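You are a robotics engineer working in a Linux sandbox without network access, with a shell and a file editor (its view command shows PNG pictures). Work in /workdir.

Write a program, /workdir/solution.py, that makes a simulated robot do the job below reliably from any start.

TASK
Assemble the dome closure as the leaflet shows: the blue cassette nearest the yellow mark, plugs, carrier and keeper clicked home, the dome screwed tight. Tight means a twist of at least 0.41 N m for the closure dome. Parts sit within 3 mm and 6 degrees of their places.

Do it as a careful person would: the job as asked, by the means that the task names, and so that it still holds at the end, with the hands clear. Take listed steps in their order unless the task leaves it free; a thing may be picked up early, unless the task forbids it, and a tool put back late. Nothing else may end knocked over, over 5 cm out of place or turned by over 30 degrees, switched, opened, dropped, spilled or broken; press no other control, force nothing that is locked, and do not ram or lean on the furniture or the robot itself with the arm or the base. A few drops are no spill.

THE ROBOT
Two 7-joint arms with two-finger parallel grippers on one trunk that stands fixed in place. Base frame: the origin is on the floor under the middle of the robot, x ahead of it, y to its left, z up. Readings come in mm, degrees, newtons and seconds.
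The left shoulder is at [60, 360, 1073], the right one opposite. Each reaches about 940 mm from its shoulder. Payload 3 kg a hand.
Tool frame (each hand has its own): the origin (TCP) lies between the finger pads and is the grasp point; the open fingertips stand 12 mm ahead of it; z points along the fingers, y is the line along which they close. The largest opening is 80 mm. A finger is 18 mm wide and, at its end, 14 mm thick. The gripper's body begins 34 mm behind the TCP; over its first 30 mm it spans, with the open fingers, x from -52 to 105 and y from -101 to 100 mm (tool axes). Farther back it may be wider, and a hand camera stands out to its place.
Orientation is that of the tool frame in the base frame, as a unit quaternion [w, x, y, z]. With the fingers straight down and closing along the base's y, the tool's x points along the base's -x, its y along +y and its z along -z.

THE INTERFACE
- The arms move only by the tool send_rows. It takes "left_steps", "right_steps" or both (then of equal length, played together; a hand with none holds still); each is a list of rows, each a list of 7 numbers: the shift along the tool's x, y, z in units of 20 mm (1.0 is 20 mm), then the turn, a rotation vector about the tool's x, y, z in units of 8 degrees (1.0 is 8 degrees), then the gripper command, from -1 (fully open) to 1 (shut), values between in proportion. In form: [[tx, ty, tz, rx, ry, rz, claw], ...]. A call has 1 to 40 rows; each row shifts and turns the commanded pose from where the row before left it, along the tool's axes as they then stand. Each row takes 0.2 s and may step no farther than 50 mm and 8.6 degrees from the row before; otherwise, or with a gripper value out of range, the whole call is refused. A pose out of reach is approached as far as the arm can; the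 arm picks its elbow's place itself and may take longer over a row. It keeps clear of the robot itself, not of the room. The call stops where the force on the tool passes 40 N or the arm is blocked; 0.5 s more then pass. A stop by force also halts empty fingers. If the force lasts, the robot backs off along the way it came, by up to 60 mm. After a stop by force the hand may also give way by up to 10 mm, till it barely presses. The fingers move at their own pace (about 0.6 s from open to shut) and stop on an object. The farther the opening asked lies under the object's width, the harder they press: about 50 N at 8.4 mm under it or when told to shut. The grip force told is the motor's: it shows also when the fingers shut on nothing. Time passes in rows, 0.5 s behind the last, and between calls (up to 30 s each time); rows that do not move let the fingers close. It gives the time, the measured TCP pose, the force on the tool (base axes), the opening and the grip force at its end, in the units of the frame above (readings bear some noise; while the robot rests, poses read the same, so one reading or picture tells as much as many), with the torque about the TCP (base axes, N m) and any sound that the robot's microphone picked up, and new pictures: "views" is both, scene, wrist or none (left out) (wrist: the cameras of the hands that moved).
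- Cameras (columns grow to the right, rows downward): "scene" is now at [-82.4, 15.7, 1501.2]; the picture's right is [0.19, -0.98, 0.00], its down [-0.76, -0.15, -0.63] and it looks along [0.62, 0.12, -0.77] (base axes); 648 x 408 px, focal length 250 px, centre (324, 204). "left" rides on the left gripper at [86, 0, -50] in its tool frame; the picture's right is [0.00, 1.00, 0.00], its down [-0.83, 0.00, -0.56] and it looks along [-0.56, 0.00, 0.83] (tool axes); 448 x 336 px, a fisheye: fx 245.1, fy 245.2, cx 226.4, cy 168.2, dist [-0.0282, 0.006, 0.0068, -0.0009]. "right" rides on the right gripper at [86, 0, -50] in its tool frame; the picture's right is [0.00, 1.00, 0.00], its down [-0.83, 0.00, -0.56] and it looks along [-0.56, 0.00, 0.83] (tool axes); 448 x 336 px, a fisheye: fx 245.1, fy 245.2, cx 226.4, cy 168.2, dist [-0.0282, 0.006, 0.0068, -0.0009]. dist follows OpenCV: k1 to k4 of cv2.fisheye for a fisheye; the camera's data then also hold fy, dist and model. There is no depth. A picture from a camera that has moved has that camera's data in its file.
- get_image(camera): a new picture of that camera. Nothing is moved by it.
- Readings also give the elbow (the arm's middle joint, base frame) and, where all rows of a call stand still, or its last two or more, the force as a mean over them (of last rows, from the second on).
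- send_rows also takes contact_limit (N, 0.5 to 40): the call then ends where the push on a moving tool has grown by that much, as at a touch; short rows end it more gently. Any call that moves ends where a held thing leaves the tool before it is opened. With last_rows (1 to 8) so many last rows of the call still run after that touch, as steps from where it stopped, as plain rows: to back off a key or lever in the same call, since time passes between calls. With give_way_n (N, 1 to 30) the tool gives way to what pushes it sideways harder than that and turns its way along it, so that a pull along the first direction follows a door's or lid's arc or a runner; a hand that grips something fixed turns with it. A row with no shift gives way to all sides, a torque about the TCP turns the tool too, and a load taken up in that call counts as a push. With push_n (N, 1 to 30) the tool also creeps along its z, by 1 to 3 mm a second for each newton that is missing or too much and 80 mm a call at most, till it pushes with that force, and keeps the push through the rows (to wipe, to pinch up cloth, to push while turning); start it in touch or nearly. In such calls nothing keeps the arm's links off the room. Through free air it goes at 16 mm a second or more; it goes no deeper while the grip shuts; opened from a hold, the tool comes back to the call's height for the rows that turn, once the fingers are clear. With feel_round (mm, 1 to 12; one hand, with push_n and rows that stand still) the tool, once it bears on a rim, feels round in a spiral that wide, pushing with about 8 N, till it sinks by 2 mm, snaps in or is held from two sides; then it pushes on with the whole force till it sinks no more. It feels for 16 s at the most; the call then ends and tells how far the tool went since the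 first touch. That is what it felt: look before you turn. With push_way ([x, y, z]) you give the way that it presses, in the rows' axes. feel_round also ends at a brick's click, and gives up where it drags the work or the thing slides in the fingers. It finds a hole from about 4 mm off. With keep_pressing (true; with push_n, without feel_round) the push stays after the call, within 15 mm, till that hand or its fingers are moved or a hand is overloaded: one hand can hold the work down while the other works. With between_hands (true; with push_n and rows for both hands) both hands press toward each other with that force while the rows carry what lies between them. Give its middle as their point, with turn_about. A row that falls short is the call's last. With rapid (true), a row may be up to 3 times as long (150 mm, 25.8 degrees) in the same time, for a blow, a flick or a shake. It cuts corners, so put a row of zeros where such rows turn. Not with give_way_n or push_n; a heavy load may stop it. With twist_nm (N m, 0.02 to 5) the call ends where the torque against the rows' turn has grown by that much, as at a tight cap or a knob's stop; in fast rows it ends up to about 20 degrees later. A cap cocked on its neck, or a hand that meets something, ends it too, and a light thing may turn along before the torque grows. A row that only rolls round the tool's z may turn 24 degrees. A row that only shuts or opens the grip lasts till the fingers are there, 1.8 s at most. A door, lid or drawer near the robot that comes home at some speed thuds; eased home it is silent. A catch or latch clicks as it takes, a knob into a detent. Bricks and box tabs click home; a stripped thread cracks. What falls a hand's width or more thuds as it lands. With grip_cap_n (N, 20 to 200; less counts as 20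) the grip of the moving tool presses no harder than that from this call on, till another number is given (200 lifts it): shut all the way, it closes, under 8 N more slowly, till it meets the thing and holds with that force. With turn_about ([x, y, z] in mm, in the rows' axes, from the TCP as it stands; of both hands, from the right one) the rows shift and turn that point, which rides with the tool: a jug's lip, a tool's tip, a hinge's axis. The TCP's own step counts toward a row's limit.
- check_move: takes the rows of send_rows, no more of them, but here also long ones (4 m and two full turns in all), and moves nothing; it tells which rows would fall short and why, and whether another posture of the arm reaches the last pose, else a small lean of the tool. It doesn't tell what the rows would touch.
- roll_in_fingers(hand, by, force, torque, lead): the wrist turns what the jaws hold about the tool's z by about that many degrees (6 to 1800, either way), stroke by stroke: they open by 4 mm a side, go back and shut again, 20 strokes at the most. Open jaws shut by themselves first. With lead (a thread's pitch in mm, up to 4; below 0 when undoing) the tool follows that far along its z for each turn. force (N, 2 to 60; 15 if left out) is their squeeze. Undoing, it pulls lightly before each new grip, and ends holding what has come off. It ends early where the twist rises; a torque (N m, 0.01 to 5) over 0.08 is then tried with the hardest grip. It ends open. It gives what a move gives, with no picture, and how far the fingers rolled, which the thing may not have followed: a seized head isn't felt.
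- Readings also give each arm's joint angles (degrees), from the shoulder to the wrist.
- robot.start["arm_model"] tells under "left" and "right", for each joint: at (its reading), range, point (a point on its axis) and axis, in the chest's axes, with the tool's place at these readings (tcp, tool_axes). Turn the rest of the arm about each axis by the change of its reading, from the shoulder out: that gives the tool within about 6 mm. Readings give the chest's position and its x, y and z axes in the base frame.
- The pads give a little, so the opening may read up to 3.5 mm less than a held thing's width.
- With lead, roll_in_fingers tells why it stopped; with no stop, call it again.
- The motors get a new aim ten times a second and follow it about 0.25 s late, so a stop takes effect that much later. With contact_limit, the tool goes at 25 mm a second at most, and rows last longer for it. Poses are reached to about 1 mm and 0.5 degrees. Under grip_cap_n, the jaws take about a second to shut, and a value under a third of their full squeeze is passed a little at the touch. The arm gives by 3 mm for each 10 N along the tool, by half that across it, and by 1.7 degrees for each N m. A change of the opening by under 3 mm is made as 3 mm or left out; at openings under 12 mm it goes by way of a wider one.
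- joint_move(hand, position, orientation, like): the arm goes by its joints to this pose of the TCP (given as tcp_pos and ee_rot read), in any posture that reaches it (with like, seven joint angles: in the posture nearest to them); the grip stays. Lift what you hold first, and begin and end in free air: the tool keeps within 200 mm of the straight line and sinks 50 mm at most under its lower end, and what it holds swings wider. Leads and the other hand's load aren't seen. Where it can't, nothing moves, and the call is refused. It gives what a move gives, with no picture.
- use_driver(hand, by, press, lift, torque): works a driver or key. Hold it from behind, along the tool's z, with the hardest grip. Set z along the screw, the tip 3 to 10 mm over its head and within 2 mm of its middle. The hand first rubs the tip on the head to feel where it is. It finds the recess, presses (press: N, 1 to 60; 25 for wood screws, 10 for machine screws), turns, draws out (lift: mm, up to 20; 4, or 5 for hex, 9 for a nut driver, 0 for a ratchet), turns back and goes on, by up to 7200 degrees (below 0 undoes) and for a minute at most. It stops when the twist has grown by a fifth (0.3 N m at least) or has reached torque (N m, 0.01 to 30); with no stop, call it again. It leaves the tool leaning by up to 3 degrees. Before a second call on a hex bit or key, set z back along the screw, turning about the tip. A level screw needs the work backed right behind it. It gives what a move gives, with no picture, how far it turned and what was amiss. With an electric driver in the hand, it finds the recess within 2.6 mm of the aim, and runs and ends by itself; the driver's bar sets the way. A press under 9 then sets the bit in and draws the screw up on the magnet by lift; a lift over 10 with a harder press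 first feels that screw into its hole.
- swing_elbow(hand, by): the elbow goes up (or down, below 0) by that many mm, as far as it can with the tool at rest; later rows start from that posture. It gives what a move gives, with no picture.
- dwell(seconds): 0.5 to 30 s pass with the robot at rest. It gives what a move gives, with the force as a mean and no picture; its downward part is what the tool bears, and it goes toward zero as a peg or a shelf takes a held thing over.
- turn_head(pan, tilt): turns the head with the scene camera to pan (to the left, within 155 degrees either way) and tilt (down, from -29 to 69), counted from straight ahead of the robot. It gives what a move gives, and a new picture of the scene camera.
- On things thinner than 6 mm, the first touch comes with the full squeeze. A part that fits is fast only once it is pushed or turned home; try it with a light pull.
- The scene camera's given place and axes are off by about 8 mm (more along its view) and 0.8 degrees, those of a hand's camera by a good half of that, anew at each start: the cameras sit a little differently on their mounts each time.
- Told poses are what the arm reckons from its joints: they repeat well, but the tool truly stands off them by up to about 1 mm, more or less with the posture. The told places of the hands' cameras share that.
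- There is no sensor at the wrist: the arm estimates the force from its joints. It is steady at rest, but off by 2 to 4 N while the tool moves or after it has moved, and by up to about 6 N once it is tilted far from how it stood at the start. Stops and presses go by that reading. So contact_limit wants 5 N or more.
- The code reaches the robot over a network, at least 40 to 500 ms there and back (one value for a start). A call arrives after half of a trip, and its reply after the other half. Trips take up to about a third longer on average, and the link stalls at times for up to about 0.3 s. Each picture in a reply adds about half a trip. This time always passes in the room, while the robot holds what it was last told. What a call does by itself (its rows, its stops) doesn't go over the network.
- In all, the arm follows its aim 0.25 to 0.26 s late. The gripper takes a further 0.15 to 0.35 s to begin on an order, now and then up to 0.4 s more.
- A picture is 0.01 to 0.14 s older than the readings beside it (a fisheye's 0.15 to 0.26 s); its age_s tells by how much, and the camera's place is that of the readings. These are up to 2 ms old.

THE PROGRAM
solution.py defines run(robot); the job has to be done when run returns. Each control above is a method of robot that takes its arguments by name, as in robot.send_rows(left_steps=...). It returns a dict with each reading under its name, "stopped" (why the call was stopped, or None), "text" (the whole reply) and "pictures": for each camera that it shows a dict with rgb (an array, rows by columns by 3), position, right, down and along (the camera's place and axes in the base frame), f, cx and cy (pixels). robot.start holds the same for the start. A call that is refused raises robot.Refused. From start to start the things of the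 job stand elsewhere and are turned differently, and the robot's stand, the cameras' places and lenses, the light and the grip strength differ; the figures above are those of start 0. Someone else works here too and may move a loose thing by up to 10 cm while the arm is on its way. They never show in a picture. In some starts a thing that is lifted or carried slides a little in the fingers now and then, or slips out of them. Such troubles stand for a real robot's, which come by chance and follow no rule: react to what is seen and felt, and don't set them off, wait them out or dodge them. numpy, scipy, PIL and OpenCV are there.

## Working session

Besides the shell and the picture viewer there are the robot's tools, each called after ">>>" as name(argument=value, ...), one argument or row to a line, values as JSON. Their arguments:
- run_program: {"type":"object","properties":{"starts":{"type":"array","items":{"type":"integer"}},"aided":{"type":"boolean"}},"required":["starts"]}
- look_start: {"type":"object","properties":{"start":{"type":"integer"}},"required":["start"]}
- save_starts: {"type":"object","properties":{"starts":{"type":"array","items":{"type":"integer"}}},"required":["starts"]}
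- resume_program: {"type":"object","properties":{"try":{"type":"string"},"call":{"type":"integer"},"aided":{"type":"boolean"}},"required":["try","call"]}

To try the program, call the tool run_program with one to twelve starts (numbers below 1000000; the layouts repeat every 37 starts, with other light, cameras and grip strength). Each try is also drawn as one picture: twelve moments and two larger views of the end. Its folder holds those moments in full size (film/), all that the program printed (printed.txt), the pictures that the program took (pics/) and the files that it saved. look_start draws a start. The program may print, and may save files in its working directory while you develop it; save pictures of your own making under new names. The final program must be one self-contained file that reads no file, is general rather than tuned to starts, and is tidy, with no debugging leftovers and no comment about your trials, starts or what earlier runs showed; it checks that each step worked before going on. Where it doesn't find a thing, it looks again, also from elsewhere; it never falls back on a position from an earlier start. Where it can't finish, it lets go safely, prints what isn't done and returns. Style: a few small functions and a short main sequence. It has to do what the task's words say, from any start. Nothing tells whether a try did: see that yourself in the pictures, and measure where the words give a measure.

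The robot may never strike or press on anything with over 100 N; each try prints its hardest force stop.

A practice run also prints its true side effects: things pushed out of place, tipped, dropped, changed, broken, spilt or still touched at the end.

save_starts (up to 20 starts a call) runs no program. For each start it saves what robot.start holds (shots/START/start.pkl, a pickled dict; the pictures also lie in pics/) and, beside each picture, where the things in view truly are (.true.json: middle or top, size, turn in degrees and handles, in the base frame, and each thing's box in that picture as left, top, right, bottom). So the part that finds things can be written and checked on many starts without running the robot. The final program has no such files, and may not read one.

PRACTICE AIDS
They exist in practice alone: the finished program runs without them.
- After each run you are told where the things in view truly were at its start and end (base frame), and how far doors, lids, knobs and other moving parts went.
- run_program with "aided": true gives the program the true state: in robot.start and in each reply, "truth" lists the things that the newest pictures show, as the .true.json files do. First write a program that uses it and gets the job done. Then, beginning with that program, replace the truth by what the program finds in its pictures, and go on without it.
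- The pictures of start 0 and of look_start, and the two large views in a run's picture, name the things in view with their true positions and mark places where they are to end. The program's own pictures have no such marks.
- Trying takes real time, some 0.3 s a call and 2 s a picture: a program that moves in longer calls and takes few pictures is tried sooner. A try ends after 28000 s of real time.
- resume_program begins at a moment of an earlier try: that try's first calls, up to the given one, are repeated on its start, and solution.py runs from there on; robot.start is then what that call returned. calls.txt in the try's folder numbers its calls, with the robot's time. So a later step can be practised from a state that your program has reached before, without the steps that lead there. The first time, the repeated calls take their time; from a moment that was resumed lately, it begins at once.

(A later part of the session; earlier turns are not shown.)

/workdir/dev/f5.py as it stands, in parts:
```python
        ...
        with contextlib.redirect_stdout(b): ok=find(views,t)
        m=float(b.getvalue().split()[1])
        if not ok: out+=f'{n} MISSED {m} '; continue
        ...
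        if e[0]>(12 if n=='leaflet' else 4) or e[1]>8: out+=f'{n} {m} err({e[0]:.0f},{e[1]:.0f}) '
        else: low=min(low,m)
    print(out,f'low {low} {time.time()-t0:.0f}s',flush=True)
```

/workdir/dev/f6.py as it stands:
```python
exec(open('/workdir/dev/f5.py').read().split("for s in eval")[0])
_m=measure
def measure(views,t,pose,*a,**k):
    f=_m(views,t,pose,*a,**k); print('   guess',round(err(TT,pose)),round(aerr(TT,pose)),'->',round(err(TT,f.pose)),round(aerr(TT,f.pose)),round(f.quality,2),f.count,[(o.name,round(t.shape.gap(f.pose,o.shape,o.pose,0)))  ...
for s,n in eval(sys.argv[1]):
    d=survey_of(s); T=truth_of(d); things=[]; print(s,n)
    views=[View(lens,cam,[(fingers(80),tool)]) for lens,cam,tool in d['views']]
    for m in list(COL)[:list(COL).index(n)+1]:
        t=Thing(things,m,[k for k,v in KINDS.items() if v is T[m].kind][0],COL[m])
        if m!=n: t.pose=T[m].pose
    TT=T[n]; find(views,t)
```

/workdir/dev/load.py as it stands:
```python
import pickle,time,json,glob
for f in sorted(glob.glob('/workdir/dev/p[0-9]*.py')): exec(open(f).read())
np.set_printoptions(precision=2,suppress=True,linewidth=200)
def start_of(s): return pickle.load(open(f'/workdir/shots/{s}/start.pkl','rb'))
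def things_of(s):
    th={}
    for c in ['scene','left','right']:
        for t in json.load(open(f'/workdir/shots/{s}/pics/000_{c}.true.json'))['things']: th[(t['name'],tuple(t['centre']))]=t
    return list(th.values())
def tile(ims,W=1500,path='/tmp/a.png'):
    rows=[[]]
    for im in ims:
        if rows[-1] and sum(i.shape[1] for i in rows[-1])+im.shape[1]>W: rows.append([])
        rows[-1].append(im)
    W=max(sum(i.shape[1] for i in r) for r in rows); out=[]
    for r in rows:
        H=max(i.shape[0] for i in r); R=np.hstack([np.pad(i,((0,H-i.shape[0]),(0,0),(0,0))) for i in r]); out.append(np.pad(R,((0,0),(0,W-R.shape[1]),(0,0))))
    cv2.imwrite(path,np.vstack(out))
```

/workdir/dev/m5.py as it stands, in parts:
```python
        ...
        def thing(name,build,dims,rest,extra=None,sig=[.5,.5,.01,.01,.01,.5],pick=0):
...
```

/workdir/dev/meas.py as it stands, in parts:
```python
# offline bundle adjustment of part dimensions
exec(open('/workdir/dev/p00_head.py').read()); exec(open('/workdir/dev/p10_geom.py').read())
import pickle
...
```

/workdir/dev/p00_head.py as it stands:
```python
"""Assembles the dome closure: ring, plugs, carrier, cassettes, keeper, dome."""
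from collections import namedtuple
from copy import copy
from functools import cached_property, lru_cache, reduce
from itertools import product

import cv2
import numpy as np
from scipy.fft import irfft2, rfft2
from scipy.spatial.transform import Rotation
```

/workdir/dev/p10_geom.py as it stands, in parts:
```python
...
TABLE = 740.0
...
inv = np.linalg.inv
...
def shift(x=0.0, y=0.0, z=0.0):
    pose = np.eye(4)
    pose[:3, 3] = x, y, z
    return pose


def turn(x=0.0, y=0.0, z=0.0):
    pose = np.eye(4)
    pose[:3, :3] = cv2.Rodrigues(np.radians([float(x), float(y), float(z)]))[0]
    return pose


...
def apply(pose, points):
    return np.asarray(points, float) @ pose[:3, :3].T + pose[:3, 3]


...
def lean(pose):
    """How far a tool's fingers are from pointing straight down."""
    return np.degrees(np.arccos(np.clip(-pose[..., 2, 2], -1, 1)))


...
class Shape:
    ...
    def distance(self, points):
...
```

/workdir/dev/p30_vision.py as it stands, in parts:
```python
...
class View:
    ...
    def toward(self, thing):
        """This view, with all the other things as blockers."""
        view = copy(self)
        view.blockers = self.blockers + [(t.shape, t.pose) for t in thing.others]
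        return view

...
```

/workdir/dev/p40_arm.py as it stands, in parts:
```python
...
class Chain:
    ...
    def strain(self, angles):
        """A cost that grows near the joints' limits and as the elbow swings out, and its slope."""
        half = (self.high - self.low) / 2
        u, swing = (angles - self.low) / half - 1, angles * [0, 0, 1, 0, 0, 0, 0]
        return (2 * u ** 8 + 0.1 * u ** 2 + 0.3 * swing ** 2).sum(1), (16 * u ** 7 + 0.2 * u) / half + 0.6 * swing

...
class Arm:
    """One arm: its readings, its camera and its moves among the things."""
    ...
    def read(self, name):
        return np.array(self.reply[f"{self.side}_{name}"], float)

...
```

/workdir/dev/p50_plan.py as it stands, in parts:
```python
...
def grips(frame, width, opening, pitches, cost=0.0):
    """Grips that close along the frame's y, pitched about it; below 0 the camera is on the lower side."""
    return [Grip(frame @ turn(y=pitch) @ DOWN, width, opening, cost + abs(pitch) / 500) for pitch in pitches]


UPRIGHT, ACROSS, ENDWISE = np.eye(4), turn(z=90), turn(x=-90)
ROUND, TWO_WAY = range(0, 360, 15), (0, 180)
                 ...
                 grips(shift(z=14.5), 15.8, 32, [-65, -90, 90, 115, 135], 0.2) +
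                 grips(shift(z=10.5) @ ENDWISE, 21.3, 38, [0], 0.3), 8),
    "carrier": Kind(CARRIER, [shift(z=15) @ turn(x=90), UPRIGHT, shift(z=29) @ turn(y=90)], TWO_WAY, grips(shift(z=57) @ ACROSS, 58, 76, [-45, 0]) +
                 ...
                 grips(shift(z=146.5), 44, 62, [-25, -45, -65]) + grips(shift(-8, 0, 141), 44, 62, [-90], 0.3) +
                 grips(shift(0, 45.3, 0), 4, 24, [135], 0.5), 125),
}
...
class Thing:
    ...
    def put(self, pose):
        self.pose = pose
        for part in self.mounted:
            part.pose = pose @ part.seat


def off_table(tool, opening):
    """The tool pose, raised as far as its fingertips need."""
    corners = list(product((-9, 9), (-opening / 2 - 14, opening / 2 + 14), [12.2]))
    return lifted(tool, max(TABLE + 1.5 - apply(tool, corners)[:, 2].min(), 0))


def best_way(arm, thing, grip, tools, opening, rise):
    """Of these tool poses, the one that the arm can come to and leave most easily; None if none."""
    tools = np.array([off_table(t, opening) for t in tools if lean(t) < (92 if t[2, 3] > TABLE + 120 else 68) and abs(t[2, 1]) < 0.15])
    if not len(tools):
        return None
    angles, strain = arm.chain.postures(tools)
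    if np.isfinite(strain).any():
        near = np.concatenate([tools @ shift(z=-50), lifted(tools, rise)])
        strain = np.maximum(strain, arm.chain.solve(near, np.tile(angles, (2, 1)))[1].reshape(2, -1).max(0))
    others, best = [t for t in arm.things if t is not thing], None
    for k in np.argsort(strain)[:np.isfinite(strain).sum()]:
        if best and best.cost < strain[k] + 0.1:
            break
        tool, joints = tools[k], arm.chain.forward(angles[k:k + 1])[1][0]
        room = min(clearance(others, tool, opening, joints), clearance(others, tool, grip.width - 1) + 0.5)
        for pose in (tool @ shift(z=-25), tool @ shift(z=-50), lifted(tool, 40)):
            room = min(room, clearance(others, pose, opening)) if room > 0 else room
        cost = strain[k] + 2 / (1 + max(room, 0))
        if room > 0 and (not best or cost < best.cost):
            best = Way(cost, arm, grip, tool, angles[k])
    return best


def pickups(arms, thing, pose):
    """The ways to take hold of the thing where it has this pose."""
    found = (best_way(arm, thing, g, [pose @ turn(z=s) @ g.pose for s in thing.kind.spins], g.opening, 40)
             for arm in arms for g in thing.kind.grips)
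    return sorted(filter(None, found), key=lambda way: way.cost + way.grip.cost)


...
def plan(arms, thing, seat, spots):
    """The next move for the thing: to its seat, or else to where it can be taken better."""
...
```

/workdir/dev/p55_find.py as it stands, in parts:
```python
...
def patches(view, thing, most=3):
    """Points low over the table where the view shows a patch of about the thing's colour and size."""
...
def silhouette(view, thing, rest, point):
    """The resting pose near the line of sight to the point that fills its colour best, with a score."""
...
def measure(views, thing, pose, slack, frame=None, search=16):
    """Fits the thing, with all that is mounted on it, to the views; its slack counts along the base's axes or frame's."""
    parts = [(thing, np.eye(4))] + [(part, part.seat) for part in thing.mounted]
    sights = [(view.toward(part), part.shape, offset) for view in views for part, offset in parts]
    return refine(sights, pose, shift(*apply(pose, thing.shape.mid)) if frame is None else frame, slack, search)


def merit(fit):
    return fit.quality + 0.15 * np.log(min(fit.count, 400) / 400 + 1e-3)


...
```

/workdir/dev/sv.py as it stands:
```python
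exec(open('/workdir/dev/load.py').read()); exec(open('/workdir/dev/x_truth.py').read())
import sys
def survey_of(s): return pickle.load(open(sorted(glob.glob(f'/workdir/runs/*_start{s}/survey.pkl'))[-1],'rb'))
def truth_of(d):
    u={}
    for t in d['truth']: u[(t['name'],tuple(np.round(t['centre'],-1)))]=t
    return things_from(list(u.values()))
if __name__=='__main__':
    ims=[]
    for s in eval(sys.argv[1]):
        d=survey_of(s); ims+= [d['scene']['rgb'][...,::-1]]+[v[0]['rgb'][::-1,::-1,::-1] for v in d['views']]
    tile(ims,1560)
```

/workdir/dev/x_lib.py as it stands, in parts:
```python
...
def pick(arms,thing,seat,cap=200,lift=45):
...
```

```bash
cd /workdir/dev; python - <<'EOF'
s=open('p55_find.py').read()
a=s.index("def merit(fit)")
s=s[:a]+'''def guesses(views, thing):
    """Distinct resting poses whose silhouettes match in one of the views, with their scores; the best first."""
    shape, found, kept = thing.shape, [], []
    for view in (v.toward(thing) for v in views):
        for point, rest in product(patches(view, thing), thing.kind.rests):
            score, pose = silhouette(view, thing, rest, point)[0]
            found += silhouette(view, thing, rest, apply(pose, shape.mid)) if score > 0.3 else []
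    for score, pose in sorted(found, key=lambda f: -f[0]):
        middle, corner = apply(pose, [shape.mid, shape.mid + shape.half])
        free = all(t.shape.distance(apply(inv(t.pose), middle)) > 0.7 * shape.half.min() for t in thing.others)
        if free and sum(np.abs(corner - k).max() < 3 * shape.cell for k in kept) < 2:
            kept.append(corner)
            yield score, pose


def find(views, thing):
    """Looks for the thing anywhere within reach in these views; returns whether it is found."""
    fits, doubt = [], 1.5 + thing.shape.cell
    for score, pose in islice(guesses(views, thing), 10):
        if fits and score < fits[0][0] - 0.3:
            break
        fit = measure(views, thing, pose, [doubt, doubt, 0.5, 0.3, 0.3, 5])
        if fit.quality > 0.4 and np.hypot(*fit.pose[:2, 3]) < 1150:
            fits.append((score, fit))
    if fits:
        score, fit = max(fits, key=lambda f: 0.3 * f[0] + f[1].quality + 0.15 * np.log(f[1].count))
        print(thing.name, np.round(fit.quality, 2), np.round(score, 2))
        thing.put(fit.pose)
    return bool(fits)
'''
open('p55_find.py','w').write(s)
s=open('p00_head.py').read()
s=s.replace("import product","import islice, product")
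open('p00_head.py','w').write(s)
s=open('f5.py').read()
s=s.replace("m=float(b.getvalue().split()[1])","m=float(b.getvalue().split()[1]) if ok else 0").replace("else: low=min(low,m)","else: low=min(low,(m,n))").replace("low=9","low=(9,'')")
open('f5.py','w').write(s)
EOF
export OMP_NUM_THREADS=1 OPENBLAS_NUM_THREADS=1; nohup python -u f5.py "range(37,74)" > /tmp/o1 2>&1 &
cd /workdir/dev; python - <<'EOF'
s=open('p50_plan.py').read()
s=s.replace('''    tools = np.array([off_table(t, opening) for t in tools if lean(t) < (92 if t[2, 3] > TABLE + 120 else 68) and abs(t[2, 1]) < 0.15])
''','''    tools = np.array([off_table(t, opening) for t in tools if workable(t)])
''')
s=s.replace('''def best_way(''','''def workable(tool):
    """Whether the hand's lean, and the slant of the line along which it closes, suit its height."""
    height = tool[2, 3] - TABLE
    return lean(tool) < (92 if height > 120 else 68) and abs(tool[2, 1]) < (0.72 if height > 35 else 0.15)


def best_way(''')
s=s.replace("        cost = strain[k] + 2 / (1 + max(room, 0))","        cost = strain[k] + 2 / (1 + max(room, 0)) + abs(tool[2, 1])")
s=s.replace("grips(shift(0, 45.3, 0), 4, 24, [135], 0.5), 125)","grips(shift(0, 45.3, 1), 4, 24, [120, 135, 150], 1.5), 125)")
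s=s.replace("grips(shift(z=10.5) @ ENDWISE, 21.3, 38, [0], 0.3), 8)","[g for side in TWO_WAY for g in grips(shift(z=10.5) @ ENDWISE @ turn(z=side), 21.3, 38, [0], 0.3)], 8)")
open('p50_plan.py','w').write(s)
EOF
cat > t8.py <<'EOF'
exec(open('/workdir/dev/sv.py').read().split("if __name__")[0])
class R: pass
SEATS=[('ring',shift(z=52)),('plug0',shift(0,29,44.3)),('plug1',shift(0,-29,44.3)),('carrier',shift(z=44.3)),('green',shift(0,9,54)),('orange',shift(0,0,54)),('blue',shift(0,-9,54)),('keeper',shift(z=124.3)),('dome',shift(z=41))]
def hull_spots(T):
    P=np.array([t.middle[:2] for n,t in T.items() if n!='leaflet'],np.float32)
    H=cv2.convexHull(P)
    return np.array([(x,y) for x in range(250,950,20) for y in range(-600,600,20) if cv2.pointPolygonTest(H,(x,y),True)>=0],float)
def world(s):
    d=survey_of(s); r=R(); r.start=d['start']; T=truth_of(d); things=T['base'].things
    return T,[Arm(r,x,things) for x in('left','right')]
def gi(th,g): return [i for i,h in enumerate(th.kind.grips) if h is g][0]
if __name__=='__main__':
  for s in eval(sys.argv[1]):
    T,arms=world(s); spots=hull_spots(T); out=[]; t0=time.time()
    for n,rel in SEATS:
        th=T[n]; seat=T['base'].pose@rel; txt=n[:2]+':'
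        if len(sys.argv)<3 or n.rstrip('01') in sys.argv[2]:
          for k in range(4):
            try: m=plan(arms,th,seat,spots)
            except Trouble as e: txt+='XX '+str(e)[:14]; break
            txt+=f"{m.pick.arm.side[0]}{gi(th,m.pick.grip)}({m.cost:.1f})"
            th.pose=m.goal
            if m.goal is seat: break
          else: txt+='XX'
          out.append(txt)
        th.pose=seat if n!='ring' else T['base'].pose@shift(z=24)
    print(s,f'{time.time()-t0:.0f}s',' '.join(out),flush=True)
EOF
export OMP_NUM_THREADS=1 OPENBLAS_NUM_THREADS=1; timeout 560 python t8.py "[42,43,45,50,51,70,52,62,61,71,59,60]" dome
```

```text
42 7s do:r5(4.1)l2(0.3)
43 1s do:XX no way to take
45 1s do:l3(1.6)
50 2s do:r4(2.3)
51 1s do:r4(2.2)
70 1s do:XX no way to take
52 1s do:r3(0.7)
62 1s do:r1(0.3)
61 5s do:r5(3.5)l2(0.4)
71 6s do:r5(3.0)l2(0.4)
59 2s do:r4(0.8)
60 1s do:r3(0.8)
```

```bash
cd /workdir/dev; cat > t9.py <<'EOF'
exec(open('t8.py').read().split("if __name__")[0])
for s,n,upto in eval(sys.argv[1]):
    T,arms=world(s); th=T[n]
    for m,rel in SEATS[:upto]: T[m].pose=T['base'].pose@(rel if m!='ring' else shift(z=24))
    print(s,n,upto,[(w.arm.side[0],gi(th,w.grip),round(w.cost,1),round(float(lean(w.tool)))) for w in pickups(arms,th,th.pose)])
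    P=th.pose
    for t in th.others: t.pose=None
    print('   alone',[(w.arm.side[0],gi(th,w.grip),round(w.cost,1),round(float(lean(w.tool)))) for w in pickups(arms,th,th.pose)])
EOF
python t9.py "[(43,'dome',3),(70,'dome',3),(61,'keeper',3),(61,'keeper',7),(60,'plug0',1),(60,'plug1',1),(59,'carrier',3)]"; cat /tmp/o1 | tr '\n' '|'
```

```text
37 plug1 0.45 err(3,90)  low (0.52, 'green') 35s|Traceback (most recent call last):
  File "/workdir/dev/t9.py", line 1, in <module>
    exec(open('t8.py').read().split("if __name__")[0])
    ~~~~^^^^^^^^^^^^^^^^^^^^^^^^^^^^^^^^^^^^^^^^^^^^^^
  File "<string>", line 1
    exec(open('/workdir/dev/sv.py').read().split("
                                                 ^
SyntaxError: unterminated string literal (detected at line 1)
```

```bash
cd /workdir/dev; python - <<'EOF'
import glob
for f in ['t8.py','f5.py','f6.py','t9.py']:
    s=open(f).read().replace('.split("if __name__")[0]','.split("\\nif __n"+"ame__")[0]'); open(f,'w').write(s)
EOF
export OMP_NUM_THREADS=1 OPENBLAS_NUM_THREADS=1; python t9.py "[(43,'dome',3),(70,'dome',3),(61,'keeper',3),(61,'keeper',7),(60,'plug0',1),(60,'plug1',1),(59,'carrier',3)]"
```

```text
43 dome 3 [('r', 5, np.float64(0.3), 30), ('r', 6, np.float64(0.5), 45), ('l', 5, np.float64(0.8), 33), ('l', 6, np.float64(1.0), 45), ('l', 7, np.float64(2.1), 64)]
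   alone [('r', 5, np.float64(0.2), 30), ('r', 6, np.float64(0.3), 45), ('r', 7, np.float64(0.4), 60), ('l', 5, np.float64(0.7), 33), ('l', 7, np.float64(0.7), 61), ('l', 6, np.float64(0.7), 45)]
70 dome 3 [('l', 6, np.float64(0.5), 45), ('l', 5, np.float64(0.6), 33), ('l', 7, np.float64(0.8), 61)]
   alone [('l', 6, np.float64(0.4), 45), ('l', 5, np.float64(0.6), 33), ('l', 7, np.float64(0.7), 61)]
61 keeper 3 [('l', 4, np.float64(0.9), 20)]
   alone [('l', 0, np.float64(0.2), 0), ('l', 1, np.float64(0.2), 20), ('l', 3, np.float64(0.2), 0), ('l', 2, np.float64(0.3), 40), ('l', 4, np.float64(0.4), 20), ('l', 5, np.float64(0.4), 40), ('r', 5, np.float64(0.6), 40), ('r', 2, np.float64(1.1), 40)]
61 keeper 7 []
   alone [('l', 0, np.float64(0.2), 0), ('l', 1, np.float64(0.2), 20), ('l', 3, np.float64(0.2), 0), ('l', 2, np.float64(0.3), 40), ('l', 4, np.float64(0.4), 20), ('l', 5, np.float64(0.4), 40), ('r', 5, np.float64(0.6), 40), ('r', 2, np.float64(1.1), 40)]
60 plug0 1 [('l', 8, np.float64(0.2), 15), ('r', 8, np.float64(0.3), 15)]
   alone [('l', 0, np.float64(0.3), 45), ('l', 8, np.float64(0.1), 0), ('r', 7, np.float64(0.1), 30), ('r', 8, np.float64(0.2), 0), ('l', 4, np.float64(0.1), 0), ('r', 3, np.float64(0.1), 0), ('l', 5, np.float64(0.1), 25), ('l', 7, np.float64(0.3), 30), ('l', 2, np.float64(0.2), 25), ('l', 6, np.float64(0.3), 45), ('r', 6, np.float64(0.4), 45), ('l', 3, np.float64(0.5), 0), ('r', 5, np.float64(0.9), 25), ('r', 4, np.float64(1.6), 0)]
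60 plug1 1 [('l', 3, np.float64(0.3), 0), ('l', 5, np.float64(1.3), 25)]
   alone [('l', 8, np.float64(0.1), 30), ('l', 7, np.float64(0.2), 0), ('l', 3, np.float64(0.1), 0), ('r', 7, np.float64(0.3), 15), ('r', 8, np.float64(0.5), 30), ('l', 6, np.float64(0.4), 45), ('l', 5, np.float64(1.1), 25), ('l', 4, np.float64(1.7), 0)]
59 carrier 3 [('r', 3, np.float64(0.2), 0), ('r', 5, np.float64(0.2), 25), ('r', 6, np.float64(0.3), 45), ('r', 7, np.float64(0.4), 0), ('l', 10, np.float64(0.3), 30), ('r', 8, np.float64(0.4), 30), ('l', 3, np.float64(0.6), 0), ('r', 10, np.float64(0.5), 30), ('l', 5, np.float64(0.6), 25), ('l', 8, np.float64(0.9), 30), ('l', 9, np.float64(1.0), 0), ('l', 6, np.float64(1.1), 45), ('r', 9, np.float64(1.3), 0), ('l', 7, np.float64(1.7), 0)]
   alone [('r', 2, np.float64(0.1), 25), ('l', 0, np.float64(0.2), 45), ('l', 2, np.float64(0.2), 25), ('r', 4, np.float64(0.1), 0), ('r', 3, np.float64(0.2), 0), ('r', 5, np.float64(0.1), 25), ('r', 7, np.float64(0.1), 0), ('r', 8, np.float64(0.1), 30), ('r', 6, np.float64(0.3), 45), ('l', 10, np.float64(0.2), 30), ('r', 10, np.float64(0.4), 30), ('l', 3, np.float64(0.6), 0), ('l', 4, np.float64(0.6), 0), ('l', 5, np.float64(0.6), 25), ('l', 8, np.float64(0.6), 30), ('l', 9, np.float64(0.8), 0), ('r', 9, np.float64(1.1), 0), ('l', 6, np.float64(1.1), 45), ('l', 7, np.float64(1.4), 0)]
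```

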